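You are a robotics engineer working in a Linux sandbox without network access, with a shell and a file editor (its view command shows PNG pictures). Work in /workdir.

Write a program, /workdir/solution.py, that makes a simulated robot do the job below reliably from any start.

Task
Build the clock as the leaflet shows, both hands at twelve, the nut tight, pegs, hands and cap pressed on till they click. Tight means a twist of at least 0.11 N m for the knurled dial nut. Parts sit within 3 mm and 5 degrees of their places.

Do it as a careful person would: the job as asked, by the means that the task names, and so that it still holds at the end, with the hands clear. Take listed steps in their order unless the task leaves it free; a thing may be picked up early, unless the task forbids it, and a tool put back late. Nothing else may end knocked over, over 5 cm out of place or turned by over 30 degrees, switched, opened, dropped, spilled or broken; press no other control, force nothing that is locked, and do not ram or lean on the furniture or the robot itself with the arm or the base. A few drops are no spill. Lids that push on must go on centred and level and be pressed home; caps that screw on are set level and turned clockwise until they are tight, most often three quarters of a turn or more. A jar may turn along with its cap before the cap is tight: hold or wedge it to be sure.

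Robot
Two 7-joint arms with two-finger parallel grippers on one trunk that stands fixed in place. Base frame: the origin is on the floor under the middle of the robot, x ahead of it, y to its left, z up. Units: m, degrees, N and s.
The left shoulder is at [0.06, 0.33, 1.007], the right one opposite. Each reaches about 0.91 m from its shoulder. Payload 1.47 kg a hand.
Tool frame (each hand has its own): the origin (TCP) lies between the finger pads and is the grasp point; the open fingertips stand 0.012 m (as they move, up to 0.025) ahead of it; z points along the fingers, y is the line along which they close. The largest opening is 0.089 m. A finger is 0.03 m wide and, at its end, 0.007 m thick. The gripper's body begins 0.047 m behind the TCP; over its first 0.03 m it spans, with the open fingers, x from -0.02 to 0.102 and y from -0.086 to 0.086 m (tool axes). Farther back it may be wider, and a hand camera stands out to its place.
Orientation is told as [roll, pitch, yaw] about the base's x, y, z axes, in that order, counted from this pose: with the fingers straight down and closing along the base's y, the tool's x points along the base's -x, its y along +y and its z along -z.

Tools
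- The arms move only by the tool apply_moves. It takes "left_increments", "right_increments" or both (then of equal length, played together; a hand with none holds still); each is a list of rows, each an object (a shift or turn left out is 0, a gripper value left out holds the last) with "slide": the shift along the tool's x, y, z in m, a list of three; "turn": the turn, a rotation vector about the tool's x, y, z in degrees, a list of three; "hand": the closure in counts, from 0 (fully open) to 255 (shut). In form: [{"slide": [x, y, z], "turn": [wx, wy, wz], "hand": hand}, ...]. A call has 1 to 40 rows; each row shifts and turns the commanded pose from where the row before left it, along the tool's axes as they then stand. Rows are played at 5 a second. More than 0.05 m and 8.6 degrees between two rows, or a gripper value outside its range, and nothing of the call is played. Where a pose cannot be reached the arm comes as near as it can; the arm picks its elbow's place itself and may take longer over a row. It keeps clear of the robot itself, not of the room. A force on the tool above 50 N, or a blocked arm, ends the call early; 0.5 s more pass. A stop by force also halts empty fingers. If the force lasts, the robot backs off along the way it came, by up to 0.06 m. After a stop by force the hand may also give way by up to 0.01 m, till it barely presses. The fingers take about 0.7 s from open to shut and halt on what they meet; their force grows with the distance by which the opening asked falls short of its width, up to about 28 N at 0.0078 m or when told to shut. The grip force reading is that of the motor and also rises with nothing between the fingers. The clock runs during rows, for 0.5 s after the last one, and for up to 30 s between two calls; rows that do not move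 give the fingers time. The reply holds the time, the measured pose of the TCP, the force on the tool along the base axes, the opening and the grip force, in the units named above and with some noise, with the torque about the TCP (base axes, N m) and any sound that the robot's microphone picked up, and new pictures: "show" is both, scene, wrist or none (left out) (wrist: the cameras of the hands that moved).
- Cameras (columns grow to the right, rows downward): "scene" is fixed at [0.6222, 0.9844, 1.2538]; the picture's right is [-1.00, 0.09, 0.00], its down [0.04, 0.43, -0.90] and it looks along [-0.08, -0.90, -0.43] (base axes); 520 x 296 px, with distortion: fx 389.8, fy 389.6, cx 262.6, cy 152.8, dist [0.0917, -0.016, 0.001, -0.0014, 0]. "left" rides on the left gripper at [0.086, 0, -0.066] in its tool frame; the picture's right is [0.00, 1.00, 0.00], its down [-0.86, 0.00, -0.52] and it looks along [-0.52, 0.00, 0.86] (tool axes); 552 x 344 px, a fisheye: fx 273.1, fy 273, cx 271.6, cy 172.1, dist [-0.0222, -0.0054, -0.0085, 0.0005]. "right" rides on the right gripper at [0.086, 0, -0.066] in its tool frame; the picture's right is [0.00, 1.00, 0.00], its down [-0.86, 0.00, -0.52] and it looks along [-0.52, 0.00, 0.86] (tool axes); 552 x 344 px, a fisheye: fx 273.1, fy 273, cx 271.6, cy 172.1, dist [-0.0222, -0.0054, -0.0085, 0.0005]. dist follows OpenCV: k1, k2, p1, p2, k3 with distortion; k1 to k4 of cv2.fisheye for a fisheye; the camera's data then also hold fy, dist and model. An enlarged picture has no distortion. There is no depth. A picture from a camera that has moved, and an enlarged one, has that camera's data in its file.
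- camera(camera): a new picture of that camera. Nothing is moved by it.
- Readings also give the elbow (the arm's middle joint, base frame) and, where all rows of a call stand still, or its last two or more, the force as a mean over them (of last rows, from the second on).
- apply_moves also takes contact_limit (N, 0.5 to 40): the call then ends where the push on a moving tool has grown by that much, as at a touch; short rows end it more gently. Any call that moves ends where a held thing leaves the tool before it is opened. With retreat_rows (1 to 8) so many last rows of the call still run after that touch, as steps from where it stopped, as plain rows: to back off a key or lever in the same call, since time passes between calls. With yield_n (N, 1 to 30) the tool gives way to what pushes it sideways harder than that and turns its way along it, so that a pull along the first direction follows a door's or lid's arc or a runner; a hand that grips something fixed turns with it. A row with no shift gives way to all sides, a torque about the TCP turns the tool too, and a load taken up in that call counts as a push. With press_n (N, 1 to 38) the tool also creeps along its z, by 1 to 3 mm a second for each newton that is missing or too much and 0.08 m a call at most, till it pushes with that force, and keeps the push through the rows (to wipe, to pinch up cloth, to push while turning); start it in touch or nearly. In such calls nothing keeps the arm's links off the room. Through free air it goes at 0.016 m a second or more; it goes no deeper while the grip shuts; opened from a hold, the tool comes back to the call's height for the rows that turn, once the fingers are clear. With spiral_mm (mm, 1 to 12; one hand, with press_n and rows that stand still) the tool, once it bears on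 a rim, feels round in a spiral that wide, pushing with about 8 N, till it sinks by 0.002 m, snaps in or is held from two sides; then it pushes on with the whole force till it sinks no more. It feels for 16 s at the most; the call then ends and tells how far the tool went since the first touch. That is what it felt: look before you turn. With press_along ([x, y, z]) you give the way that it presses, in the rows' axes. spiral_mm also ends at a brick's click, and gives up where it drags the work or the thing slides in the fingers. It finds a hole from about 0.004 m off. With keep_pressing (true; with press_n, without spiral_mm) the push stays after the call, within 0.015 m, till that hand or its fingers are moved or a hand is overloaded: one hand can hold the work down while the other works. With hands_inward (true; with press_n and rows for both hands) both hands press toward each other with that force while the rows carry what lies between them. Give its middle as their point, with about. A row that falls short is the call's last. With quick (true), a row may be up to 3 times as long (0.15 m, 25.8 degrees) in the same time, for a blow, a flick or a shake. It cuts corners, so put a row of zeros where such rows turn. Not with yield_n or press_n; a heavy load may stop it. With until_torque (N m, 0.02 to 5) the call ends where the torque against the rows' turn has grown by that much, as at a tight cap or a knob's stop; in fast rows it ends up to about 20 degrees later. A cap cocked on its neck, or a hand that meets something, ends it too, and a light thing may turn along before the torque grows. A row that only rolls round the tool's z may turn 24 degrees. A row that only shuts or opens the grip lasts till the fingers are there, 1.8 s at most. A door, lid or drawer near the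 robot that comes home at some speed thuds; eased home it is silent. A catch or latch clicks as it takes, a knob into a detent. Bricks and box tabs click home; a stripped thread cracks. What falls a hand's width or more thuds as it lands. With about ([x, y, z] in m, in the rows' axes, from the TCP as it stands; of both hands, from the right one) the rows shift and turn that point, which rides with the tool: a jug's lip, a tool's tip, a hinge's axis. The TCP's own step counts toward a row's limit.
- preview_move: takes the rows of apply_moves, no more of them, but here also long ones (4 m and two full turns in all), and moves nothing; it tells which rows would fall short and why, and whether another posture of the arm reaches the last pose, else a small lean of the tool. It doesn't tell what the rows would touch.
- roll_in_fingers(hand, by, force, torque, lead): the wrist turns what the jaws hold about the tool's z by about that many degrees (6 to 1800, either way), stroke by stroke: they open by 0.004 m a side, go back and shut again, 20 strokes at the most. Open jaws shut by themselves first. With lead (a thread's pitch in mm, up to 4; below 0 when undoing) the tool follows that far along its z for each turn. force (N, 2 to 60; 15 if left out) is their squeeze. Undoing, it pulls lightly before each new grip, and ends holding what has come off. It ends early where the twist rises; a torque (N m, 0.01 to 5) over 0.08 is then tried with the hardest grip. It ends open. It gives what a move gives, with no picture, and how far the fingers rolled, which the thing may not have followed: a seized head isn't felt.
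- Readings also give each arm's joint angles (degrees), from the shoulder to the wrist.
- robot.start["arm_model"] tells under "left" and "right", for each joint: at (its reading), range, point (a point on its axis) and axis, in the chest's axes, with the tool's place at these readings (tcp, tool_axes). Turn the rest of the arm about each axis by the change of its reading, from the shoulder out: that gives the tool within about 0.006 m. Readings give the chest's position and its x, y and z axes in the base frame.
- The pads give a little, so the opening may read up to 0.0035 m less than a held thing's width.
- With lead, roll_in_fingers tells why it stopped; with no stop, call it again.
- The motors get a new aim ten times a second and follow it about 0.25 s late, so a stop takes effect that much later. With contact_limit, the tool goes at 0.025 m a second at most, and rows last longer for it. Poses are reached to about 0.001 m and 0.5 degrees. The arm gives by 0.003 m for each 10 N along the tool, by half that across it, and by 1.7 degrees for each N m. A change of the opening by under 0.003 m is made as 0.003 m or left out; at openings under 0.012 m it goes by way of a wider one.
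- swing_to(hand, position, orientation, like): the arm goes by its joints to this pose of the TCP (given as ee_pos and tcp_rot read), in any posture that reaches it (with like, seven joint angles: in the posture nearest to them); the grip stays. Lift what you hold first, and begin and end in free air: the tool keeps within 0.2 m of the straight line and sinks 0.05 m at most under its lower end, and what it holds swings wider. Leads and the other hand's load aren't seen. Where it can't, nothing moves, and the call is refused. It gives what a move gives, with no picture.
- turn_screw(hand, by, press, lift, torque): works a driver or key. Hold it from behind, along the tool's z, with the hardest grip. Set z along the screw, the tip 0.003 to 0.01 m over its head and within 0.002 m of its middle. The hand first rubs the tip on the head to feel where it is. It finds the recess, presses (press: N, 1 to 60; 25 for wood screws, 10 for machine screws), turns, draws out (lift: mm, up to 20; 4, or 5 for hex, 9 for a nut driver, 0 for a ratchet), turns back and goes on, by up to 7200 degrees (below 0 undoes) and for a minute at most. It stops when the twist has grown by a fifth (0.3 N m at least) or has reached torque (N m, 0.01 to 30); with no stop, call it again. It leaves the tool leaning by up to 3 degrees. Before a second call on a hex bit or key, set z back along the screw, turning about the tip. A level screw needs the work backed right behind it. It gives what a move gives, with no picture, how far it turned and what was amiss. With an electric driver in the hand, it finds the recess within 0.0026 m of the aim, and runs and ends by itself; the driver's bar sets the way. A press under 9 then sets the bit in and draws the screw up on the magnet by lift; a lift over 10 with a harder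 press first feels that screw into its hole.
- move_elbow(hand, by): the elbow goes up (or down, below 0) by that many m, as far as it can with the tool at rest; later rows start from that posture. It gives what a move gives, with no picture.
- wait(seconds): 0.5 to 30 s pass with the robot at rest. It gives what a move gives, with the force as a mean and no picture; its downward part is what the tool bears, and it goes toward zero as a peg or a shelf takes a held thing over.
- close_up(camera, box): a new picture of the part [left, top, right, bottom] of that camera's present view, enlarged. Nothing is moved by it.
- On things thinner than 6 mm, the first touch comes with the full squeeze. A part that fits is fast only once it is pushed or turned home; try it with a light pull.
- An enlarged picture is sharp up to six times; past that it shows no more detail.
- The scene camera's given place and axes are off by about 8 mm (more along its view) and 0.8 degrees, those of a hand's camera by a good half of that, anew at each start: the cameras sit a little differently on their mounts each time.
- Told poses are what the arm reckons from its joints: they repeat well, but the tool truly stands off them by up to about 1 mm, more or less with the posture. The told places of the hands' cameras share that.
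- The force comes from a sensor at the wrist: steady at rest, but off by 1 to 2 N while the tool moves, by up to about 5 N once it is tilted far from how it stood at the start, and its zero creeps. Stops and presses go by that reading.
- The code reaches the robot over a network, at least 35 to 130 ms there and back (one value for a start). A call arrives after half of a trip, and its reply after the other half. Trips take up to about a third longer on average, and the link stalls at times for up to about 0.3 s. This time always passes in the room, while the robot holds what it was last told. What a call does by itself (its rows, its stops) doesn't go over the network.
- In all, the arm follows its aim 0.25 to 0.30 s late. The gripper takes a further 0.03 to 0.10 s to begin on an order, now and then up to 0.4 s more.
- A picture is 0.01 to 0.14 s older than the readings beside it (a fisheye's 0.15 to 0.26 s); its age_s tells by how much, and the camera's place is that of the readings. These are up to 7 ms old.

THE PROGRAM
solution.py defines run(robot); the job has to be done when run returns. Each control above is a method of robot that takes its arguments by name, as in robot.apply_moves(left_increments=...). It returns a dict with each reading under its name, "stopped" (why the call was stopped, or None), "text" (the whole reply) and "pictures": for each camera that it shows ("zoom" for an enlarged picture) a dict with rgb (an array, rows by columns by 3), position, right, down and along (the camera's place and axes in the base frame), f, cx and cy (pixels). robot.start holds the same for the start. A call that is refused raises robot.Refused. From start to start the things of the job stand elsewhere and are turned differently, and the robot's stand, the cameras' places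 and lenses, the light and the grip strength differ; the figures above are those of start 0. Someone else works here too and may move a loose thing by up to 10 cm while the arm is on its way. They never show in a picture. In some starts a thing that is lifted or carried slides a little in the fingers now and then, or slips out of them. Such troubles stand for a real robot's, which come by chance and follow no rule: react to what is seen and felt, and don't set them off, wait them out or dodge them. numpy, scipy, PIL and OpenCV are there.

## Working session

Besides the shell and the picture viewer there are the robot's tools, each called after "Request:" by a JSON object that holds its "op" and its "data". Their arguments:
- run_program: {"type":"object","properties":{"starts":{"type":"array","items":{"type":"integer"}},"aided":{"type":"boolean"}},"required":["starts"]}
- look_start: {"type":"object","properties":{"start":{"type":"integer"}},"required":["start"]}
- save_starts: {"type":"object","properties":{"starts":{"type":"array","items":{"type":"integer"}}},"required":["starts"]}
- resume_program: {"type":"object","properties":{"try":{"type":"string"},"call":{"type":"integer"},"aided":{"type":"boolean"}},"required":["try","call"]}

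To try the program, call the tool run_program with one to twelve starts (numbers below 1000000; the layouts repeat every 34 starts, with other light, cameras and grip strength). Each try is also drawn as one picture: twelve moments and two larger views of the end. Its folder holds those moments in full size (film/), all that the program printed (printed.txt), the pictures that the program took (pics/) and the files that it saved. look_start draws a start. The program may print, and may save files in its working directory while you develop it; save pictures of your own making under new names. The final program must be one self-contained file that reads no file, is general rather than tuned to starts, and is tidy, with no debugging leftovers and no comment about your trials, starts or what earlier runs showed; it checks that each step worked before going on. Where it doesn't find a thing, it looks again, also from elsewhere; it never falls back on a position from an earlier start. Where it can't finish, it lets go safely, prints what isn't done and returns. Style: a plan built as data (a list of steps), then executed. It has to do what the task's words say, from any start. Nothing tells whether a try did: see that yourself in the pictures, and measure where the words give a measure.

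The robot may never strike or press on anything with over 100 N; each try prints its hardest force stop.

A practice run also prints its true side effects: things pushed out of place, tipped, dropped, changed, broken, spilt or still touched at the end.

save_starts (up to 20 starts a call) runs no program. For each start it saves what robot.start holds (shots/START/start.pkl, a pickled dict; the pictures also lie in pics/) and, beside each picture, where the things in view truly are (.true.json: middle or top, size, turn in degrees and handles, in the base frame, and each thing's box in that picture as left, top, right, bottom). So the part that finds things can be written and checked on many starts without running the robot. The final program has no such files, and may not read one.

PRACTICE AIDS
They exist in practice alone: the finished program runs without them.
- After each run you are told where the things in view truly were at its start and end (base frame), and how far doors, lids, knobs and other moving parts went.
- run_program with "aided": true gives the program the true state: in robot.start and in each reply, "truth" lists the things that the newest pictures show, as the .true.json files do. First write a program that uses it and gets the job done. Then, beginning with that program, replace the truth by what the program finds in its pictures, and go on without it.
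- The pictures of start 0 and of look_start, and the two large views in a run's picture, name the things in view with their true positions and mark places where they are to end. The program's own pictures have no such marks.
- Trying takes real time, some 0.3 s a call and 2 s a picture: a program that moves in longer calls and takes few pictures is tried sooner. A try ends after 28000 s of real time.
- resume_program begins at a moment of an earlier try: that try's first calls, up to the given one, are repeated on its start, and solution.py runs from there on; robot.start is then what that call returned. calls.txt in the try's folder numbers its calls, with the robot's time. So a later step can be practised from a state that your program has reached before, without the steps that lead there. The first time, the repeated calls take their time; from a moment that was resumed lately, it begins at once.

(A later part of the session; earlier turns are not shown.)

```bash
cd /workdir && wc -l src/*.py dev/*.py && cat src/a_core.py
```

```text
   567 src/a_core.py
   159 src/b_calib.py
   287 src/c_parts.py
   104 src/d_grips.py
   424 src/e_bench.py
   476 src/f_steps.py
     2 dev/_cal.py
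    48 dev/base.py
    12 dev/build.py
    29 dev/cal1.py
    67 dev/cal2.py
    20 dev/cal3.py
    93 dev/cal4.py
    15 dev/col1.py
    20 dev/col2.py
    31 dev/dim1.py
    19 dev/dim2.py
     9 dev/e1.py
    20 dev/e2.py
    19 dev/e3.py
    26 dev/e4.py
    36 dev/e5.py
    20 dev/f1.py
    12 dev/grid.py
     7 dev/head.py
    26 dev/hook.py
    51 dev/kin.py
    69 dev/load.py
    13 dev/main.py
    13 dev/mont.py
    14 dev/mv.py
    19 dev/mv1.py
    17 dev/p1.py
    23 dev/p2.py
     8 dev/pos1.py
    35 dev/rec.py
    35 dev/s1.py
    40 dev/s2.py
    25 dev/s3.py
    23 dev/s4.py
    10 dev/sh.py
     6 dev/show1.py
     5 dev/show2.py
     9 dev/show3.py
     9 dev/show4.py
     6 dev/show5.py
    18 dev/sz.py
    23 dev/t1.py
    12 dev/t2.py
    12 dev/truth.py
    12 dev/x1.py
    16 dev/x10.py
    18 dev/x11.py
    21 dev/x12.py
    17 dev/x13.py
    20 dev/x14.py
    51 dev/x2.py
    24 dev/x3.py
    16 dev/x4.py
    29 dev/x5.py
    29 dev/x6.py
    30 dev/x7.py
    26 dev/x8.py
    54 dev/x9.py
    67 dev/xlib.py
  3473 total
"""Builds the toy clock of the leaflet with two arms and their hand cameras."""
import cv2
import numpy as np
from scipy.ndimage import binary_erosion, binary_opening, distance_transform_edt, map_coordinates
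from scipy.optimize import least_squares
from scipy.spatial.transform import Rotation

MM = 0.001
UP = np.array([0.0, 0.0, 1.0])
FINGERS_DOWN = np.diag([-1.0, 1.0, -1.0])
WIDEST = 0.0888


class Trouble(Exception):
    """Something did not work out; the step may be tried again."""


# ---------------------------------------------------------------- geometry

def unit(v):
    v = np.asarray(v, float)
    return v / np.linalg.norm(v)


def spin(axis, degrees):
    return Rotation.from_rotvec(unit(axis) * np.radians(degrees)).as_matrix()


def level(heading):
    """The horizontal unit vector with this heading."""
    return np.array([np.cos(np.radians(heading)), np.sin(np.radians(heading)), 0.0])


def heading_of(v):
    return np.degrees(np.arctan2(v[1], v[0]))


def apart(a, b):
    """The distance between points, seen from above."""
    return np.linalg.norm((a - b)[..., :2], axis=-1)


def wrap(degrees, period=360.0):
    return (degrees + period / 2) % period - period / 2


def angle_between(a, b):
    return np.degrees(np.arccos(np.clip(unit(a) @ unit(b), -1, 1)))


def lean(heading, tilt):
    """Tool axes with the camera's side toward the heading and the fingers leaning that way."""
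    return spin(UP, heading + 180) @ spin([0, 1, 0], tilt) @ FINGERS_DOWN


def axes_about(z, x=(1.0, 0.0, 0.0)):
    """Axes with the given z, and x as near as can be to the given one."""
    z = unit(z)
    y = np.cross(z, x)
    y = unit(y if np.linalg.norm(y) > 1e-6 else np.cross(z, [0.0, 1.0, 0.0]))
    return np.column_stack([np.cross(y, z), y, z])


def circle(radius, height=0.0, count=36):
    a = np.arange(count) * 2 * np.pi / count
    return np.column_stack([radius * np.cos(a), radius * np.sin(a), np.full(count, height)])


def cylinder(radius, low, high):
    return np.vstack([circle(radius, low), circle(radius, high)])


def block(xs, ys, zs):
    return np.array([[x, y, z] for x in xs for y in ys for z in zs], float)


class Pose:
    """A place and three axes."""

    def __init__(self, p=(0.0, 0.0, 0.0), R=None):
        self.p = np.array(p, float)
        self.R = np.eye(3) if R is None else np.array(R, float)

    def __call__(self, points):
        return self.p + np.asarray(points, float) @ self.R.T

    def __matmul__(self, other):
        return Pose(self(other.p), self.R @ other.R)

    def __add__(self, shift):
        return Pose(self.p + shift, self.R)

    def local(self, points):
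        return (np.asarray(points, float) - self.p) @ self.R

    def inverse(self):
        return Pose(-self.p @ self.R, self.R.T)

    def nudged(self, change):
        """Shifted and turned along its own axes by six numbers (m, rad)."""
        return self @ Pose(change[:3], Rotation.from_rotvec(change[3:6]).as_matrix())

    def turned(self, axis, degrees, about):
        R = spin(axis, degrees)
        return Pose(about + R @ (self.p - about), R @ self.R)

    def turn_to(self, other):
        """The rotation vector (degrees, own axes) that leads to the other pose."""
        return Rotation.from_matrix(self.R.T @ other.R).as_rotvec(degrees=True)


def tip_reach(opening):
    """How far the fingertips stand ahead of the TCP: they swing on 55 mm links."""
    return np.sqrt(0.055 ** 2 - (opening / 2 - 0.009) ** 2) - 0.0299


def finger_boxes(opening):
    """The two fingers as boxes in the tool's frame: lowest and highest corner of each."""
    boxes = MM * np.array([[[-16, 0, -11], [16, 7, 0]], [[-16, 0, -40], [16, 8, -11]],
                           [[-9, 0, -70], [9, 13, -11]]]) + [0, opening / 2, tip_reach(opening)]
    return np.vstack([boxes, np.sort(boxes * [1, -1, 1], axis=1)])


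def hand_boxes(opening):
    """The whole hand as boxes in the tool's frame: fingers, their links, body, camera and wrist."""
    links = MM * np.array([[[-17, 0, -55], [17, 21, -38]], [[-19, 0, -75], [19, 37, -52]],
                           [[-12, 0, -100], [12, 53, -61]]]) + [0, opening / 2, tip_reach(opening)]
    body = MM * np.array([[[-21, -53, -120], [28, 53, -47]], [[-58, -42, -150], [45, 42, -82]],
                          [[0, -48, -105], [112, 48, -62]], [[-46, -46, -300], [46, 46, -120]]])
    return np.vstack([finger_boxes(opening), links, np.sort(links * [1, -1, 1], axis=1), body])


def gap_to_boxes(points, boxes):
    """How far the nearest of the points is from any of the boxes; below 0 inside one."""
    beyond = np.maximum(boxes[:, 0] - points[:, None], points[:, None] - boxes[:, 1])
    gaps = np.linalg.norm(np.maximum(beyond, 0), axis=2) + np.minimum(beyond.max(axis=2), 0)
    return gaps.min(initial=1.0)


def lowest(pose, boxes):
    """The height of the lowest corner of boxes that ride with a pose."""
    return pose.p[2] + (boxes * pose.R[2]).min(axis=1).sum(axis=1).min()


# ---------------------------------------------------------------- pictures

# Colours as (red - green, green - blue) over the brightest channel.
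PALETTE = {"grey": (0.0, 0.0), "wood": (0.20, 0.24), "orange": (0.45, 0.36), "yellow": (0.20, 0.52),
           "red": (0.55, -0.02), "teal": (-0.55, -0.02), "blue": (-0.30, -0.32)}


def told_pose(picture):
    axes = np.column_stack([picture["right"], picture["down"], picture["along"]])
    return Pose(picture["position"], Rotation.from_matrix(axes).as_matrix())


class View:
    """An enlarged picture, the place of its camera, and the hands that stand in its way."""

    def __init__(self, picture, pose, grey=1.0, hands=()):
        self.rgb = (np.asarray(picture["rgb"]) / grey).astype(np.float32)
        self.f = picture["f"]
        self.c = np.array([picture["cx"], picture["cy"]], float)
        self.pose, self.hands, self.tints = pose, list(hands), {}
        smooth = cv2.GaussianBlur(self.rgb, (0, 0), 0.9)
        self.light = np.log(smooth.mean(axis=2) + 15.0)
        self.warmth = np.log(smooth[..., :2].sum(axis=2) + 30.0) - 0.6 * np.log(smooth[..., 2] + 15.0)
        self.chroma = -np.diff(smooth, axis=2) / (smooth.max(axis=2, keepdims=True) + 12.0)

    def tint(self, colour, rivals=tuple(PALETTE)):
        """For each pixel 1 at this colour, falling to 0 at any of the others."""
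        if (colour, rivals) not in self.tints:
            gaps = {name: np.subtract(PALETTE[colour], PALETTE[name]) for name in rivals if name != colour}
            shares = [(self.chroma - PALETTE[name]) @ gap / (gap @ gap) for name, gap in gaps.items()]
            self.tints[colour, rivals] = np.clip(np.min(shares, axis=0), 0.0, 1.0).astype(np.float32)
        return self.tints[colour, rivals]

    def colourful(self):
        """1 where something stands on the grey of the table and the trays."""
        return (np.linalg.norm(self.chroma, axis=2) > 0.14).astype(np.float32)

    def silhouette(self, pieces, margin):
        mask = np.zeros(self.light.shape, np.float32)
        width = max(1, int(2 * margin * self.scale_at(pieces[0].mean(axis=0))))
        for piece in pieces:
            hull = cv2.convexHull(np.round(self.pixels(piece)).astype(np.int32))
            cv2.polylines(cv2.fillConvexPoly(mask, hull, 1.0), [hull], True, 1.0, width)
        return mask

    def unhidden(self, points, margin=0.6 * MM):
        """Which of the points are in the picture and not behind a finger."""
        seen = self.shows(self.pixels(points), 4)
        for hand, opening in self.hands:
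            eye = hand.local(self.pose.p)
            ray = hand.local(points) - eye
            for box in finger_boxes(opening) + [[-margin], [margin]]:
                cuts = (box - eye) / np.where(ray == 0, 1e-9, ray)[..., None, :]
                enter, leave = cuts.min(axis=-2).max(axis=-1), cuts.max(axis=-2).min(axis=-1)
                seen &= (enter > leave) | (enter > 1) | (leave < 0)
        return seen

    def pixels(self, points, pose=None):
        d = (pose or self.pose).local(points)
        return self.c + self.f * d[..., :2] / np.maximum(d[..., 2:], 1e-3)

    def rays(self, pixels):
        d = (np.asarray(pixels, float) - self.c) / self.f
        return np.concatenate([d, np.ones_like(d[..., :1])], axis=-1) @ self.pose.R.T

    def on_plane(self, pixels, point, normal=UP):
        d = self.rays(pixels)
        return self.pose.p + d * ((point - self.pose.p) @ normal / (d @ normal))[..., None]

    def shows(self, pixels, margin=2):
        far = np.array(self.rgb.shape[1::-1]) - 1 - margin
        return np.all((pixels >= margin) & (pixels <= far), axis=-1)

    def scale_at(self, point):
        """Pixels per metre at a point."""
        return self.f / self.pose.local(point)[2]


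class Chart:
    """A view redrawn on a plane: columns run along the plane's x, rows along its y."""

    def __init__(self, view, plane, half, pitch):
        self.plane, self.pitch = plane, pitch
        self.middle = int(round(half / pitch))
        cells = np.arange(2 * self.middle + 1)
        source = view.pixels(self.points(np.stack(np.meshgrid(cells, cells), axis=-1)))
        self.valid, self.source = view.shows(source).astype(np.float32), source.astype(np.float32)
        self.rgb = self.drawn(view.rgb)

    def drawn(self, field):
        return cv2.remap(field, self.source, None, cv2.INTER_LINEAR, borderMode=cv2.BORDER_REPLICATE)

    def points(self, cells):
        flat = (np.asarray(cells, float) - self.middle) * self.pitch
        return self.plane.p + flat @ self.plane.R[:, :2].T

    def cells(self, points):
        return self.plane.local(points)[..., :2] / self.pitch + self.middle

    def blurred(self, field, size):
        return cv2.GaussianBlur(field, (0, 0), size / self.pitch)


def sample(field, pixels):
    return map_coordinates(field, [pixels[..., 1], pixels[..., 0]], order=1, mode="nearest")


def falling_edges(field, pixels, normals, reach):
    """Where the field falls most steeply along each normal: the offsets and the slopes."""
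    steps = np.arange(-reach - 1, reach + 1.01, 0.5)
    profile = sample(field, pixels[:, None] + steps[None, :, None] * normals[:, None])
    slope = profile[:, :-2] - profile[:, 2:]
    best = np.argmax(slope[:, 1:-1] * (1 - 0.3 * (steps[2:-2] / reach) ** 2), axis=1) + 1
    a, b, c = (slope[np.arange(len(best)), best + k] for k in (-1, 0, 1))
    return steps[best + 1] + 0.5 * np.clip(0.5 * (a - c) / np.minimum(a - 2 * b + c, -1e-9), -1, 1), b


def peaks(field, above, apart):
    """Local maxima, the highest first, as (column, row)."""
    size = 2 * int(apart) + 1
    top = (field > above) & (field >= cv2.dilate(field, np.ones((size, size), np.uint8)))
    rows, columns = np.nonzero(top)
    return np.column_stack([columns, rows])[np.argsort(-field[rows, columns])].astype(float)


def outline(view, pieces, spacing):
    """Samples of the outline of some convex pieces: two corners and a share for each, and its normal."""
    hulls, ends, shares, normals, first = [], [], [], [], 0
    for piece in pieces:
        pixels = view.pixels(piece).astype(np.float32)
        order = cv2.convexHull(pixels, clockwise=False, returnPoints=False).ravel()
        sides = pixels[np.roll(order, -1)] - pixels[order]
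        lengths = np.maximum(np.linalg.norm(sides, axis=1), 1e-6)
        outward = sides @ [[0, -1], [1, 0]] / lengths[:, None]
        walk = np.arange(spacing / 2, lengths.sum(), spacing)
        side = np.searchsorted(np.cumsum(lengths), walk).clip(0, len(order) - 1)
        shares.append(1 - (np.cumsum(lengths)[side] - walk) / lengths[side])
        ends.append(first + np.column_stack([order[side], np.roll(order, -1)[side]]))
        normals.append(outward[side])
        hulls.append((outward, np.sum(outward * pixels[order], axis=1)))
        first += len(piece)
    owner = np.repeat(np.arange(len(pieces)), [len(share) for share in shares])
    ends, shares, normals = np.vstack(ends), np.concatenate(shares), np.vstack(normals)
    points = between(pieces, ends, shares)
    free, outside = view.unhidden(points), view.pixels(points) + 2.0 * normals
    for index, (outward, offsets) in enumerate(hulls):
        free &= (owner == index) | ((outside @ outward.T - offsets).max(axis=1) > 1.0)
    return ends[free], shares[free], normals[free]


def between(pieces, ends, shares):
    corners = np.vstack(pieces)
    return corners[ends[:, 0]] * (1 - shares[:, None]) + corners[ends[:, 1]] * shares[:, None]


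def fit_outline(sights, guess, spread, reaches=(3.0, 1.5, 0.8, 0.5), steep=0.08):
    """Fits a shape's numbers so that its outline lies where the pictures' fields fall off.

    Each sight is a view, a field in it and a function from the numbers to convex pieces; edges are
    sought within the reaches (mm). Returns the numbers and the share of the outline that lies on an edge.
    """
    count = len(guess)
    guess, spread = np.r_[guess, np.zeros(len(sights))], np.r_[spread, np.full(len(sights), 0.1 * MM)]
    x = guess.copy()

    def misses(numbers):
        """How far the edges lie from the outline, which blur may swell a little in each sight."""
        return np.concatenate([np.zeros(0)] + [
            (np.sum((view.pixels(between(shape(numbers), ends, shares)) - pixels) * normals, axis=1)
             + numbers[count + index] * scale) / max(0.12 * MM * scale, 0.5)
            for index, view, shape, scale, ends, shares, normals, pixels in marks])

    for reach in reaches:
        marks, total = [], 0
        for index, (view, field, shape) in enumerate(sights):
            pieces = shape(x)
            scale = view.scale_at(pieces[0].mean(axis=0))
            size = np.ptp(view.pixels(np.vstack(pieces)), axis=0).max()
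            ends, shares, normals = outline(view, pieces, max(size / 40, 2.0))
            total += len(ends)
            if len(ends):
                pixels = view.pixels(between(pieces, ends, shares)) + x[count + index] * scale * normals
                offsets, slopes = falling_edges(field, pixels, normals, max(np.ceil(reach * MM * scale), 2))
                found = slopes > np.clip(0.3 * np.percentile(slopes, 80), 0.3 * steep, steep)
                marks.append((index, view, shape, scale, ends[found], shares[found], normals[found],
                              (pixels + offsets[:, None] * normals)[found]))
        for _ in range(3):
            miss = misses(x)
            slopes = np.column_stack([(misses(x + 1e-3 * step) - miss) / 1e-3 for step in np.diag(spread)])
            weights = 0.1 / (1 + (miss / max(1.5, 2.0 * reach)) ** 2)
            x = x - spread * np.linalg.solve(slopes.T @ (weights[:, None] * slopes) + np.eye(len(x)),
                                             slopes.T @ (weights * miss) + (x - guess) / spread)
    return x[:count], np.sum(np.abs(misses(x)) < 2.5) / max(total, 12)


# ---------------------------------------------------------------- the arms

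class Linkage:
    """The joints of one arm, to choose a posture with the elbow up."""

    def __init__(self, start, side):
        model, chest = start["arm_model"][side], np.array(start["chest position"])
        self.zero, self.limits = np.radians(model["at"]), np.radians(model["range"])
        self.points = np.array(model["point"]) + chest
        self.axes = np.array([unit(axis) for axis in model["axis"]])
        self.tool = Pose(model["tcp"] + chest, np.array(model["tool_axes"]).T)
        self.sense = np.array([-1, 1, -1, 1, -1, 1, -1]) if side == "left" else np.ones(7)

    def forward(self, joints):
        moved, points, axes = Pose(), [], []
        for point, axis, angle in zip(self.points, self.axes, joints - self.zero):
            points.append(moved(point))
            axes.append(moved.R @ axis)
            R = moved.R @ cv2.Rodrigues(axis * angle)[0]
            moved = Pose(points[-1] - R @ point, R)
        return moved @ self.tool, np.array(points), np.array(axes)

    def solve(self, goal, joints):
        for count in range(50):
            tool, points, axes = self.forward(joints)
            miss = np.r_[goal.p - tool.p, 0.3 * cv2.Rodrigues(goal.R @ tool.R.T)[0].ravel()]
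            jacobian = np.vstack([np.cross(axes, tool.p - points).T, 0.3 * axes.T])
            inverse = jacobian.T @ np.linalg.inv(jacobian @ jacobian.T + 1e-4 * np.eye(6))
            step = inverse @ miss
            if count < 35:
                step -= 0.5 * joints[2] * (np.eye(7) - inverse @ jacobian)[:, 2]
            step *= min(1.0, 0.3 / max(np.abs(step).max(), 1e-9))
            joints = np.clip(joints + step, self.limits[:, 0] + 0.03, self.limits[:, 1] - 0.03)
            if np.abs(step).max() < 1e-3:
                break
        return joints, np.linalg.norm(miss)

    def posture(self, goal):
        bearing = heading_of(goal.p - self.points[0])
        wrist = np.radians(wrap(bearing - heading_of(np.cross(UP, goal.R[:, 1]))))
        options = []
        for roll, bend in ((0, 1.0), (1.3, 0.8), (-1.3, 0.8), (0, -0.3)):
            seed = np.array([np.radians(bearing), 0.5, 0, 1.4, roll, bend,
                             np.clip(wrist - roll, -2.9, 2.9)])
            joints, miss = self.solve(goal, seed * self.sense)
            options.append((1000 * miss + 0.3 * abs(joints[4]) + abs(joints[2]), joints))
        return np.degrees(min(options, key=lambda option: option[0])[1])


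class Arm:
    """One arm with its gripper and its camera."""

    def __init__(self, robot, side):
        self.robot, self.side = robot, side
        self.linkage = Linkage(robot.start, side)
        self.shoulder = self.linkage.points[0]
        self.grip, self.clicked = None, False
        self.read(robot.start)
        self.lens = {key: robot.start["pictures"][side][key] for key in ("f", "cx", "cy", "dist")}
        self.frame_size = np.array(robot.start["pictures"][side]["rgb"].shape[1::-1])
        self.told_mounts = [self.pose.inverse() @ told_pose(robot.start["pictures"][side])]
        self.mount_error, self.grey = np.zeros(6), np.ones(3)

    def read(self, reply):
        if self.side + "_ee_pos" in reply:
            get = lambda name: np.array(reply[f"{self.side}_{name}"], float)
            turn = Rotation.from_euler("xyz", get("tcp_rot"), degrees=True).as_matrix()
            self.pose = Pose(get("ee_pos"), turn @ FINGERS_DOWN)
            self.force, self.moment = get("force"), get("moment")
            self.opening, self.joints = float(get("opening")), get("joint angles")
        self.clicked |= "snap" in reply["text"] or "click" in reply["text"]
        return reply

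    # -- reach

    def stretch(self, pose):
        """The distance from the shoulder to the wrist; the straight arm measures 0.649 m."""
        z = pose.R[:, 2]
        d = pose.p - 0.247 * z - self.shoulder
        return np.hypot(d @ z, np.linalg.norm(d - (d @ z) * z) - 0.076)

    def reaches(self, pose):
        return 0.25 < self.stretch(pose) < 0.632

    def can_take(self, pose):
        """Whether the joints allow the pose, which is slower to tell than the reach."""
        tool = self.linkage.forward(np.radians(self.linkage.posture(pose)))[0]
        return np.linalg.norm(tool.p - pose.p) < MM and np.linalg.norm(tool.turn_to(pose)) < 0.5

    def bearing(self, point):
        return heading_of(point - self.shoulder)

    # -- motion

    def swing(self, goal, floor):
        """Goes by the joints, elbow up, to a pose over the goal, with the hand above the floor all the way."""
        boxes = hand_boxes(self.opening)
        for spare in np.arange(0.01, 0.2, 0.02):
            if lowest(self.pose, boxes) < floor + spare - 0.005:
                self.shift((floor + spare - lowest(self.pose, boxes)) * UP, step=0.025, rest=0)
            end = goal + max(0.0, floor + spare - lowest(goal, boxes)) * UP
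            joints = self.linkage.posture(end)
            if all(lowest(self.linkage.forward(np.radians(angles))[0], boxes) > floor - 0.005
                   for angles in np.linspace(self.joints, joints, 12)):
                break
        turn = Rotation.from_matrix(end.R @ FINGERS_DOWN).as_euler("xyz", degrees=True)
        self.checked(self.robot.swing_to(hand=self.side, position=end.p.tolist(),
                                         orientation=turn.tolist(), like=joints.tolist()))

    def rows(self, poses, step, sweep):
        rows, last = [], self.pose
        for pose in poses:
            shift, turn = pose.p - last.p, last.turn_to(pose)
            count = int(max(1, np.ceil(np.linalg.norm(shift) / step),
                            np.ceil(np.linalg.norm(turn) / sweep)))
            axes = last.R
            for _ in range(count):
                rows.append({"slide": (shift @ axes / count).tolist(), "turn": (turn / count).tolist()})
                axes = axes @ Rotation.from_rotvec(turn / count, degrees=True).as_matrix()
            last = pose
        return rows

    def checked(self, reply, may_stop=False):
        self.read(reply)
        if "out of reach" in reply["text"]:
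            raise Trouble(f"the {self.side} arm falls short")
        if reply["stopped"] and not (may_stop and "asked" in reply["stopped"]):
            raise Trouble(reply["stopped"])
        return reply

    def play(self, rows, **options):
        for first in range(0, len(rows), 40):
            reply = self.robot.apply_moves(**{self.side + "_increments": rows[first:first + 40]}, **options)
            if self.checked(reply, may_stop=bool(options))["stopped"]:
                break
        return reply

    def move(self, *poses, step=0.04, sweep=8.0, opening=None, rest=1, **options):
        """Goes through the poses in straight lines and returns the reply."""
        rows = self.rows(poses, step, sweep) + [{"slide": [0, 0, 0]} for _ in range(rest)]
        if opening is not None:
            rows[0]["hand"] = self.counts(opening)
        return self.play(rows, **options)

    def shift(self, by, **options):
        return self.move(self.pose + by, **options)

    def settle(self, pose, within=0.25 * MM, tries=7):
        """Repeats a small move until the measured pose is the wanted one; height matters less."""
        for count in range(tries):
            miss = (pose.p - self.pose.p) * [1, 1, 0.5]
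            if (np.linalg.norm(miss) < within * (1 + 0.1 * count)
                    and np.linalg.norm(self.pose.turn_to(pose)) < 0.45):
                break
            share = 0.6 if np.linalg.norm(miss) < MM else 1.0
            turn = np.radians(self.pose.turn_to(pose))
            self.move(self.pose.nudged(share * np.r_[self.pose.local(pose.p), turn]), step=0.005)

    def lower(self, goal, limit=2.5, step=1.5 * MM):
        """Goes down to the goal or to a touch; returns how far above the goal it ended."""
        self.move(goal, step=step, contact_limit=limit)
        return self.pose.p[2] - goal.p[2]

    def rise(self, height):
        self.move(self.pose + min(height, 0.015) * UP, self.pose + height * UP, step=0.01)

    def give(self, load):
        """How far the aim must lie beyond the tool for it to push straight down with this load (N)."""
        return -load * MM * (UP + 0.44 * level(self.bearing(self.pose.p)))

    def press(self, most, travel, point):
        """Pushes down in steps until a click, keeping a point of the tool from wandering; returns its way down."""
        start, spot, idle, pushed = self.pose.p, self.pose(point), self.force, np.zeros(3)
        for _ in range(24):
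            load, moved = self.force - idle, self.pose(point) - spot
            log('   press', np.round(load, 1), mm3(moved), self.clicked)
            if self.clicked or load[2] > most or -moved[2] > travel or np.linalg.norm(moved[:2]) > 3 * MM:
                break
            step = self.give(3.0) + (0.3 * load * MM - 0.6 * moved) * [1, 1, 0]
            self.shift(step, step=1.5 * MM)
            pushed += step
        self.shift(self.pose.p - start - pushed, step=6 * MM)
        return -moved[2]

    @staticmethod
    def counts(opening):
        return int(np.clip(round(255 * (1 - opening / WIDEST)), 0, 255))

    def jaws(self, opening):
        return self.play([{"hand": self.counts(opening)}, {"slide": [0, 0, 0]}])

    # -- sight

    @property
    def told_mount(self):
        return Pose(np.mean([mount.p for mount in self.told_mounts], axis=0),
                    Rotation.from_matrix([mount.R for mount in self.told_mounts]).mean().as_matrix())

    @property
    def mount(self):
        """The camera's place on the tool."""
        return self.told_mount.nudged(self.mount_error)

    def picture(self, point, radius):
        """An enlarged picture of a ball about a point that is given in the tool's frame."""
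        d = self.mount.local(point)
        off_axis = np.arctan2(np.hypot(d[0], d[1]), d[2])
        bent = off_axis * (1 + np.polyval(np.r_[self.lens["dist"][::-1], 0], off_axis ** 2))
        middle = [self.lens["cx"], self.lens["cy"]] + self.lens["f"] * bent * unit(d[:2] + 1e-9)
        half = np.clip(self.lens["f"] * np.arctan2(radius, np.linalg.norm(d)), 40, 171)
        middle = np.clip(middle, half, self.frame_size - half)
        reply = self.robot.close_up(camera=self.side, box=np.r_[middle - half, middle + half].tolist())
        return reply["pictures"]["zoom"]

    def view(self, point, radius):
        picture = self.picture(self.pose.local(point), radius)
        return View(picture, told_pose(picture).nudged(self.mount_error), self.grey,
                    [(self.pose, self.opening)])

    def hand_view(self, point, radius):
        """Like view, with the point and the result in the tool's frame."""
        return View(self.picture(point, radius), self.mount, self.grey, [(Pose(), self.opening)])

    def aim(self, point, distance, heading, tilt=25.0, above=10.0, aside=0.0):
        """A pose that shows the point from this distance, so many degrees off the camera's axis."""
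        R, mount = lean(heading, tilt), self.mount
        sight = mount.R @ spin([1, 0, 0], above) @ spin([0, 1, 0], aside) @ UP
        return Pose(point - R @ (mount.p + distance * sight), R)
```

```bash
cd /workdir && cat src/b_calib.py src/c_parts.py
```

```text
# ---------------------------------------------------------------- holes

def brightness(rgb):
    return np.log(rgb.mean(axis=-1) + 15.0)


def dark_holes(chart, radius):
    """The middles of round dark spots of about this radius on an even, lighter ground."""
    light = chart.blurred(brightness(chart.rgb), 0.25 * MM)
    depth = chart.blurred(light, 2.0 * radius) - chart.blurred(light, 0.5 * radius)
    spokes = circle(1.0, count=24)[:, :2]
    size, found = radius / chart.pitch, []
    for middle in peaks(depth * chart.valid, 0.15, size)[:150]:
        around = middle + 1.6 * size * spokes
        ground = sample(light, around)
        if sample(chart.valid, around).min() < 0.5 or np.percentile(ground, 15) - sample(light, middle[None]) < 0.3:
            continue
        plain, width = -np.exp(light), size
        for _ in range(2):
            offsets, _ = falling_edges(plain, middle + width * spokes, spokes, 0.5 * size)
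            terms, kept = np.column_stack([spokes, np.ones(len(spokes))]), np.ones(len(spokes), bool)
            for _ in range(3):
                change = np.linalg.lstsq(terms[kept], offsets[kept], rcond=None)[0]
                misfit = np.abs(offsets - terms @ change)
                kept = misfit <= np.percentile(misfit, 75)
            middle, width = middle + change[:2], width + change[2]
        if 0.7 < width / size < 1.35 and np.median(misfit) < 0.08 * size:
            found.append(middle)
    return chart.points(np.reshape(found, (-1, 2)))


def ring_places(ring):
    """The twelve places of a ring given as x, y, z, radius and heading of the first place."""
    return ring[:3] + ring[3] * np.array([level(ring[4] - 30 * hour) for hour in range(12)])


def rings_among(holes, least=9):
    """Level rings of twelve places, of about the clock's size, on which enough of the holes lie."""
    flat, rings = holes[:, 0] + 1j * holes[:, 1], []
    hours = np.exp(2j * np.pi * np.arange(12) / 12)
    for a in flat:
        for b in flat[(abs(flat - a) > 0.024) & (abs(flat - a) < 0.042)]:
            spoke = (b - a) / (hours[1] - 1)
            middle = a - spoke
            if any(abs(middle - complex(*ring[:2])) < 0.02 for ring in rings):
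                continue
            for slack in (0.006, 0.003):
                gaps = abs((middle + spoke * hours)[:, None] - flat)
                seen = gaps.min(axis=1) < slack
                if seen.sum() < least:
                    break
                terms = np.column_stack([np.ones(seen.sum()), hours[seen]])
                middle, spoke = np.linalg.lstsq(terms, flat[gaps.argmin(axis=1)[seen]], rcond=None)[0]
            else:
                rings.append(np.array([middle.real, middle.imag, holes[0, 2], abs(spoke),
                                       np.degrees(np.angle(spoke))]))
    return rings


def match(places, holes, slack):
    """Pairs of places and holes that lie near each other: their two lists of indices."""
    if not len(holes):
        return np.zeros(0, int), np.zeros(0, int)
    gaps = np.linalg.norm(places[:, None] - holes, axis=2)
    near = np.nonzero(gaps.min(axis=1) < slack)[0]
    return near, gaps.argmin(axis=1)[near]


# ---------------------------------------------------------------- calibration

# Straight stretches of a finger's outline: tool x, distance from the pad, distance from the tip.
FINGER_EDGES = MM * np.array([[[-14.62, -0.05, -28.0], [-14.62, -0.05, -8.0]],
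                              [[-9.0, -0.06, -1.44], [9.0, -0.06, -1.44]],
                              [[15.55, 3.0, -2.24], [15.55, 6.2, -2.24]],
                              [[15.86, 6.89, -11.0], [15.86, 6.89, -6.0]]])


def on_finger(points, opening, sign):
    return (points + [0.0, opening / 2, tip_reach(opening)]) * [1, sign, 1]


def finger_marks(view, opening, reach):
    """Pixels on the fingers' straight edges: (finger, edge, pixels) for each edge that is seen."""
    dark = -cv2.GaussianBlur(view.rgb.mean(axis=2), (0, 0), 0.8)
    marks = []
    for sign in (-1, 1):
        inside = view.pixels(on_finger(MM * np.array([0.0, 4.0, -12.0]), opening, sign))
        for edge in FINGER_EDGES:
            pixels = view.pixels(on_finger(np.linspace(*edge, 8), opening, sign))
            if not view.shows(pixels, 12).all():
                continue
            normal = unit((pixels[-1] - pixels[0]) @ [[0, 1], [-1, 0]])
            normal *= np.sign(normal @ (pixels.mean(axis=0) - inside))
            offsets, slopes = falling_edges(dark, pixels, np.tile(normal, (8, 1)), reach)
            pixels = pixels + offsets[:, None] * normal
            good = (slopes > 10) & (sample(dark, pixels - 4 * normal) > -70)
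            marks.append((sign, edge, pixels[good]))
    return marks


def solve_mount(arm, ring, sightings, finger_views):
    """Fits the camera's error on its mount, and the ring, to the holes and the fingers seen."""
    told_mount = arm.told_mount

    def misfits(x, marks):
        error, places = x[5:11], ring_places(x[:5])
        parts = [(view.pixels(places[hours], told.nudged(error)) - pixels).ravel() / 2
                 for view, told, hours, pixels in sightings]
        parts.append(error / np.repeat([6 * MM, 0.008], 3))
        for (view, opening), change, seen in zip(finger_views, x[11:], marks):
            parts.append([change / (0.03 * MM if opening > WIDEST - MM else 0.3 * MM)])
            for sign, edge, pixels in seen:
                a, b = view.pixels(on_finger(edge, opening + change, sign), told_mount.nudged(error))
                parts.append((pixels - a) @ unit((b - a) @ [[0, 1], [-1, 0]]))
        return np.concatenate(parts)

    x, marks = np.r_[ring, arm.mount_error, np.zeros(len(finger_views))], [[] for _ in finger_views]
    steps = np.r_[[MM] * 4, 1.0, [MM] * (len(x) - 5)]
    for reach in (2.5 * MM, 1.0 * MM, 0.4 * MM, None):
        x = least_squares(misfits, x, x_scale=steps, loss="soft_l1", args=(marks,)).x
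        if reach:
            for view, _ in finger_views:
                view.pose = told_mount.nudged(x[5:11])
            marks = [finger_marks(view, opening + change, reach * view.f / 0.11)
                     for (view, opening), change in zip(finger_views, x[11:])]
    count = sum(len(pixels) for seen in marks for _, _, pixels in seen)
    left = np.abs(misfits(x, marks))
    holes = sum(pixels.size for _, _, _, pixels in sightings)
    if count < 80 or np.percentile(left[:holes], 95) > 1.5 or np.median(left[holes:]) > 0.6:
        raise Trouble("the camera's place on the hand is unsure")
    return x[:5], x[5:11]


def calibrate(arm, ring):
    """Finds how the camera sits on the hand, and returns the case's ring of holes."""
    bearing, sightings, finger_views = arm.bearing(ring[:3]), [], []
    for shift, distance, swing, tilt in ((0.0, 0.30, 0, 25), (0.05, 0.26, 0, 25), (-0.05, 0.26, 0, 25),
                                         (0.0, 0.26, 30, 35), (0.0, 0.26, -30, 35), (0.0, 0.20, 0, 25)):
        arm.move(arm.aim(ring[:3] + shift * level(bearing + 90), distance, bearing + swing, tilt), rest=3)
        picture = arm.picture(arm.pose.local(ring[:3]), 0.085)
        told = told_pose(picture)
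        arm.told_mounts.append(arm.pose.inverse() @ told)
        view = View(picture, told.nudged(arm.mount_error))
        holes = dark_holes(Chart(view, Pose(ring[:3]), 0.11, 0.3 * MM), 0.042 * ring[3])
        for seen in rings_among(holes, 7)[:1]:
            seen[4] = ring[4] + wrap(seen[4] - ring[4], 30)
            hours, found = match(ring_places(seen), holes, 2 * MM)
            sightings.append((view, told, hours, view.pixels(holes[found])))
    for opening, sides, radius in ((0.014, [0], 0.025), (0.044, [0], 0.04), (WIDEST, [-1, 1], 0.03)):
        arm.jaws(opening)
        for side in sides:
            middle = [0.0, side * opening / 2, tip_reach(opening) - 0.008]
            finger_views.append((arm.hand_view(middle, radius), arm.opening))
    if len(sightings) < 4:
        raise Trouble("the case's holes are not seen well enough")
    ring, arm.mount_error = solve_mount(arm, ring, sightings, finger_views)
    return ring


# ---------------------------------------------------------------- the parts

# The kit's measures are in its own millimetres; their true size is taken from the case.
CASE_TOP, DIAL_TOP, TRAY_FLOOR, POCKET_FLOOR, MOVEMENT_TOP, SHAFT_TIP = 23.6, 27.4, 5.8, 5.8, 21.8, 58.5
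DIAL_RADIUS, RING_RADIUS = 88.75, 60.0


def turned_part(*rings):
    """A convex piece with these (radius, height) rings."""
    return np.vstack([circle(*ring) for ring in rings])


def blade(half, root, shoulder, tip, thick):
    return np.array([[x, side * y, z] for x, y in ((root, half), (shoulder, half), (tip, 0.2))
                     for side in (-1, 1) for z in (0, thick)])


def is_upright(pose):
    return pose.R[2, 2] > 0.9


def blobs(chart, field, size, least, spacing):
    smooth = chart.blurred(chart.drawn(field), size) * chart.valid
    return chart.points(peaks(smooth, least, spacing / chart.pitch))


def round_spots(chart, field, inside, outside, least):
    """Places where the field is higher on a circle than on a wider one, nearly all the way round."""
    smooth = chart.blurred(chart.drawn(field), 0.3 * (outside - inside))
    moved = lambda by: cv2.warpAffine(smooth, np.c_[np.eye(2), -by / chart.pitch], smooth.shape[::-1],
                                      borderMode=cv2.BORDER_REPLICATE)
    steps = np.sort([moved(inside * way) - moved(outside * way) for way in circle(1, count=12)[:, :2]], axis=0)
    return chart.points(peaks(steps[3:8].mean(axis=0) * chart.valid, least, inside / chart.pitch)[:24])


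def best_heading(view, origins, probes, mm):
    """The level pose, of all headings about these origins, at which the probes read highest.

    A probe is a field, points of the part, and their weight. The origin is the middle of the first probe.
    """
    poses = [Pose(origin - R @ probes[0][1].mean(axis=0) * mm, R)
             for origin in origins for R in (spin(UP, heading) for heading in range(0, 360, 4))]
    score = sum(weight * sample(field, view.pixels(np.array([pose(mm * points) for pose in poses]))).mean(axis=1)
                for field, points, weight in probes)
    return poses[int(np.argmax(score))], score.max()


class Part:
    """A kind of part: its shape, which stands on z = 0, and how to tell it in a picture."""

    name, colour, pieces = "", "", []
    rests = (TRAY_FLOOR, 0.0)      # heights at which it may lie
    side, keyed, soft = "right", False, False

    def __init__(self, mm):
        self.mm = mm

    def field(self, view):
        return view.tint(self.colour)

    def layers(self, view, pose):
        """Pairs of a field and the pieces whose outline shows in it."""
        return [(self.field(view), self.pieces)]

    @property
    def extent(self):
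        """The radius of a ball about its origin that holds it, with some room."""
        return np.linalg.norm(np.vstack(self.pieces), axis=1).max() * self.mm + 0.01

    def must_tip(self, pose):
        return not is_upright(pose)

    def solid(self, pose, pieces=None):
        return [pose(piece * self.mm) for piece in pieces or self.pieces]

    def chart(self, view, middle, height, half):
        pitch = max(0.35 * MM, 1 / view.scale_at(middle))
        return Chart(view, Pose(middle + height * self.mm * UP), half, pitch)

    def likeness(self, views, pose):
        """By how much the fields fall across the outline, summed along it."""
        total = 0.0
        for view in views:
            step = 1.5 * MM * view.scale_at(pose.p)
            for field, pieces in self.layers(view, pose):
                solid = self.solid(pose, pieces)
                ends, shares, normals = outline(view, solid, step)
                pixels = view.pixels(between(solid, ends, shares))
                total += np.sum(sample(field, pixels - step * normals) - sample(field, pixels + step * normals))
        return total / len(views)

    def fit(self, views, pose, spread, **options):
        """The pose that fits the pictures, and how well; spread is along the pose's own axes (mm, degrees)."""
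        def shape(pieces):
            return lambda x: self.solid(pose.nudged(x), pieces)

        spread = np.maximum(spread, 1e-3) * np.repeat([MM, np.pi / 180], 3)
        sights = [(view, field, shape(pieces)) for view in views for field, pieces in self.layers(view, pose)]
        x, quality = fit_outline(sights, np.zeros(6), spread, **options)
        return pose.nudged(x), quality

    def fit_at_rest(self, views, pose):
        """Like fit, for a part that lies somewhere; its height is free only if there are several views."""
        upright, several = np.abs(pose.R[2]) > 0.7, len(views) > 1
        return self.fit(views, pose, np.r_[np.where(upright, 3.0 * several, 3.0),
                                           np.where(upright, 8.0, 1.5 * several)])

    def sightings(self, views, middle, half, rests, tries):
        """The poses at which the part may lie about a point of the table, each with its quality, the best first."""
        guesses = [guess for rest in rests for guess in self.guesses(views[-1], middle + rest * self.mm * UP, half)]
        groups = []
        for guess in sorted(guesses, key=lambda guess: -self.likeness(views, guess)):
            group = next((group for group in groups if apart(group[0].p, guess.p) < 0.011), None)
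            groups.append([guess]) if group is None else group.append(guess)
        merit = lambda fit: fit[1] * self.likeness(views, fit[0])
        return sorted((max((self.fit_at_rest(views, guess) for guess in group[:tries]), key=merit)
                       for group in groups[:12]), key=merit, reverse=True)


class Movement(Part):
    name, colour, width, height, side, keyed = "movement", "red", 51.0, 16.0, "left", True
    body = block((-28.5, 28.5), (-25.5, 25.5), (0, 16))
    label = block((18.4, 29.2), (-10.4, 10.4), (15.9, 16))
    tab = block((28, 39.7), (-9.4, 9.4), (0, 5.7))
    shaft = [cylinder(3.6, 16, 30), cylinder(2.7, 30, 39), turned_part((1.6, 39), (1.6, 52), (1.1, 52.5))]
    pieces = [body, label, tab, *shaft]

    def layers(self, view, pose):
        return [(self.field(view), [self.label, self.tab]), (view.light, self.shaft)]

    def guesses(self, view, floor, half):
        red, brass = self.field(view), view.tint("wood", ("grey",))
        chart, found = self.chart(view, floor, 16, half + 0.025), []
        probes = [(red, block((20, 24, 28), (-8, 0, 8), (16,)), 1), (red, block((32, 38), (-7, 7), (5,)), 0.5),
                  (red, block((20, 26), (-14, 14), (16,)), -0.5), (red, block((14,), (-8, 0, 8), (16,)), -0.5),
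                  (brass, circle(2.8, 22, 6), 0.7), (brass, circle(15, 16, 8), -1)]
        for spot in blobs(chart, red, 5 * MM, 0.3, 0.02)[:4]:
            origins = spot + MM * block(range(-9, 10, 3), range(-9, 10, 3), (0,))
            pose, score = best_heading(view, origins, probes, self.mm)
            found += [pose] * int(score > 1.0)
        return found


class Sleeve(Part):
    """The movement's white sleeve, seen against the dial's sun or against brass."""

    pieces = [cylinder(2.7, 37, 45), cylinder(1.6, 45, SHAFT_TIP)]

    def field(self, view):
        return view.tint("grey", ("yellow",))


class Dial(Part):
    name, side, thickness = "dial", "left", 3.8
    rests, pieces = (38.6,), [cylinder(DIAL_RADIUS, 0, thickness)]
    holes = ring_places(np.array([0, 0, thickness, RING_RADIUS, 0]))

    def fit_holes(self, view, pose, spread=(20, 20, 20, 5, 5, 10)):
        """Its pose from its twelve holes, starting from a guess."""
        holes, spread, x = self.holes * self.mm, np.array(spread) * np.repeat([MM, np.pi / 180], 3), np.zeros(6)
        for slack in (0.014, 0.003):
            face = pose.nudged(x) @ Pose(self.thickness * self.mm * UP)
            seen = dark_holes(Chart(view, face, 0.1, 0.3 * MM), 2.9 * self.mm)
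            hours, found = match(pose.nudged(x)(holes), seen, slack)
            if len(hours) < 6:
                raise Trouble("the dial is not where it should be")
            misses = lambda x: (view.pixels(pose.nudged(x)(holes[hours])) - view.pixels(seen[found])).ravel()
            x = least_squares(lambda x: np.r_[misses(x), x / spread], x, x_scale=spread, loss="soft_l1").x
        return pose.nudged(x)

    def guesses(self, view, floor, half):
        holes = dark_holes(Chart(view, Pose(floor + self.thickness * self.mm * UP), half, 0.5 * MM), 2.9 * self.mm)
        found = []
        for ring in rings_among(holes, 8):
            headings = ring[4] + np.arange(0, 360, 30)
            notches = ring[:3] + ring[3] / RING_RADIUS * np.array([np.outer((84, 86), level(h)) for h in headings])
            if view.unhidden(notches).mean() > 0.7:
                light = np.where(view.unhidden(notches), sample(view.light, view.pixels(notches)), 9).mean(axis=1)
                middle = view.pose.p + (ring[:3] - view.pose.p) * RING_RADIUS * self.mm / ring[3]
                found.append(Pose(middle - self.thickness * self.mm * UP, spin(UP, headings[np.argmin(light)])))
        return found


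class RoundPart(Part):
    radius, height, contrast = 0.0, 0.0, 0.25

    @property
    def pieces(self):
        return [cylinder(self.radius, 0, self.height)]

    @property
    def width(self):
        return 2 * self.radius

    def guesses(self, view, floor, half):
        chart = self.chart(view, floor, self.height / 2, half)
        spots = round_spots(chart, self.field(view), (self.radius - 2) * self.mm,
                            (self.radius + 2.5) * self.mm, self.contrast)
        return [Pose(spot - self.height / 2 * self.mm * UP) for spot in spots]

    def centred(self, view, spot, floor, height, axis):
        """The pose with its z along the axis whose middle is so high, on the line of sight to the spot."""
        middle = view.on_plane(view.pixels(spot), floor + height * self.mm * UP)
        return Pose(middle - self.height / 2 * self.mm * axis, axes_about(axis, UP))

    def on_its_side(self, view, spot, floor):
        return [self.centred(view, spot, floor, self.radius, level(heading)) for heading in range(0, 360, 15)]


class RubberWasher(RoundPart):
    name, radius, height, rests, contrast = "rubber washer", 12.0, 1.8, (14.5, TRAY_FLOOR, 0.0), 0.12
    side, soft = "left", True

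    def field(self, view):
        return -view.light


class BrassWasher(RoundPart):
    name, radius, height, rests, side = "brass washer", 9.9, 1.6, (14.5, TRAY_FLOOR, 0.0), "left"

    def field(self, view):
        return view.warmth


class Nut(RoundPart):
    name, radius, height = "nut", 9.6, 7.9

    def field(self, view):
        return view.warmth


class Cap(RoundPart):
    name, colour, radius, height = "cap", "yellow", 6.0, 9.0


class Peg(RoundPart):
    """Its origin is under the head, and its z runs from the stem to the head."""

    radius, height, stem, socket = 6.0, 9.5, 12.0, 14.0
    pieces = [turned_part((6, 0), (6, 8.6), (5.1, 9.5)), turned_part((1.3, -12), (2.35, -10.9), (2.35, 0))]

    def __init__(self, mm, colour):
        self.mm, self.colour, self.name = mm, colour, colour + " peg"

    def must_tip(self, pose):
        return abs(pose.R[2, 2]) > 0.7

    def layers(self, view, pose):
        return [(self.field(view), self.pieces[:1] if is_upright(pose) else self.pieces)]

    def guesses(self, view, floor, half):
        found = []
        for spot in blobs(self.chart(view, floor, self.radius, half), self.field(view), 3 * MM, 0.3, 0.008)[:10]:
            found += self.on_its_side(view, spot, floor) + [
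                self.centred(view, spot, floor, self.socket + self.height / 2, UP),
                self.centred(view, spot, floor, self.height / 2, -UP)]
        return found


class Hand(RoundPart):
    """Its origin is under the hub, and its x runs along the blade."""

    blade = None

    @property
    def pieces(self):
        return [cylinder(self.radius, 0, self.height), self.blade]

    def guesses(self, view, floor, half):
        field, found = self.field(view), []
        along = np.linspace(12, self.blade[:, 0].max() - 8, 6)
        probes = [(field, circle(self.radius - 2, self.height / 2, 8), 1), (field, block(along, (0,), (1,)), 1),
                  (field, block(along[2:], (-8, 8), (1,)), -1), (field, circle(self.radius + 4, 3, 8)[1:], -1)]
        for spot in blobs(self.chart(view, floor, self.height / 2, half), field, 4 * MM, 0.25, 0.012)[:6]:
            pose, score = best_heading(view, spot + MM * block((-3, 0, 3), (-3, 0, 3), (0,)), probes, self.mm)
            found += [pose] * int(score > 0.7)
        return found


class HourHand(Hand):
    name, colour, radius, height, blade = "hour hand", "red", 7.9, 7.0, blade(3.8, 5, 25, 33.3, 2.4)


class MinuteHand(Hand):
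    name, colour, radius, height, blade = "minute hand", "blue", 6.75, 6.3, blade(2.9, 5, 43, 51, 1.5)
```

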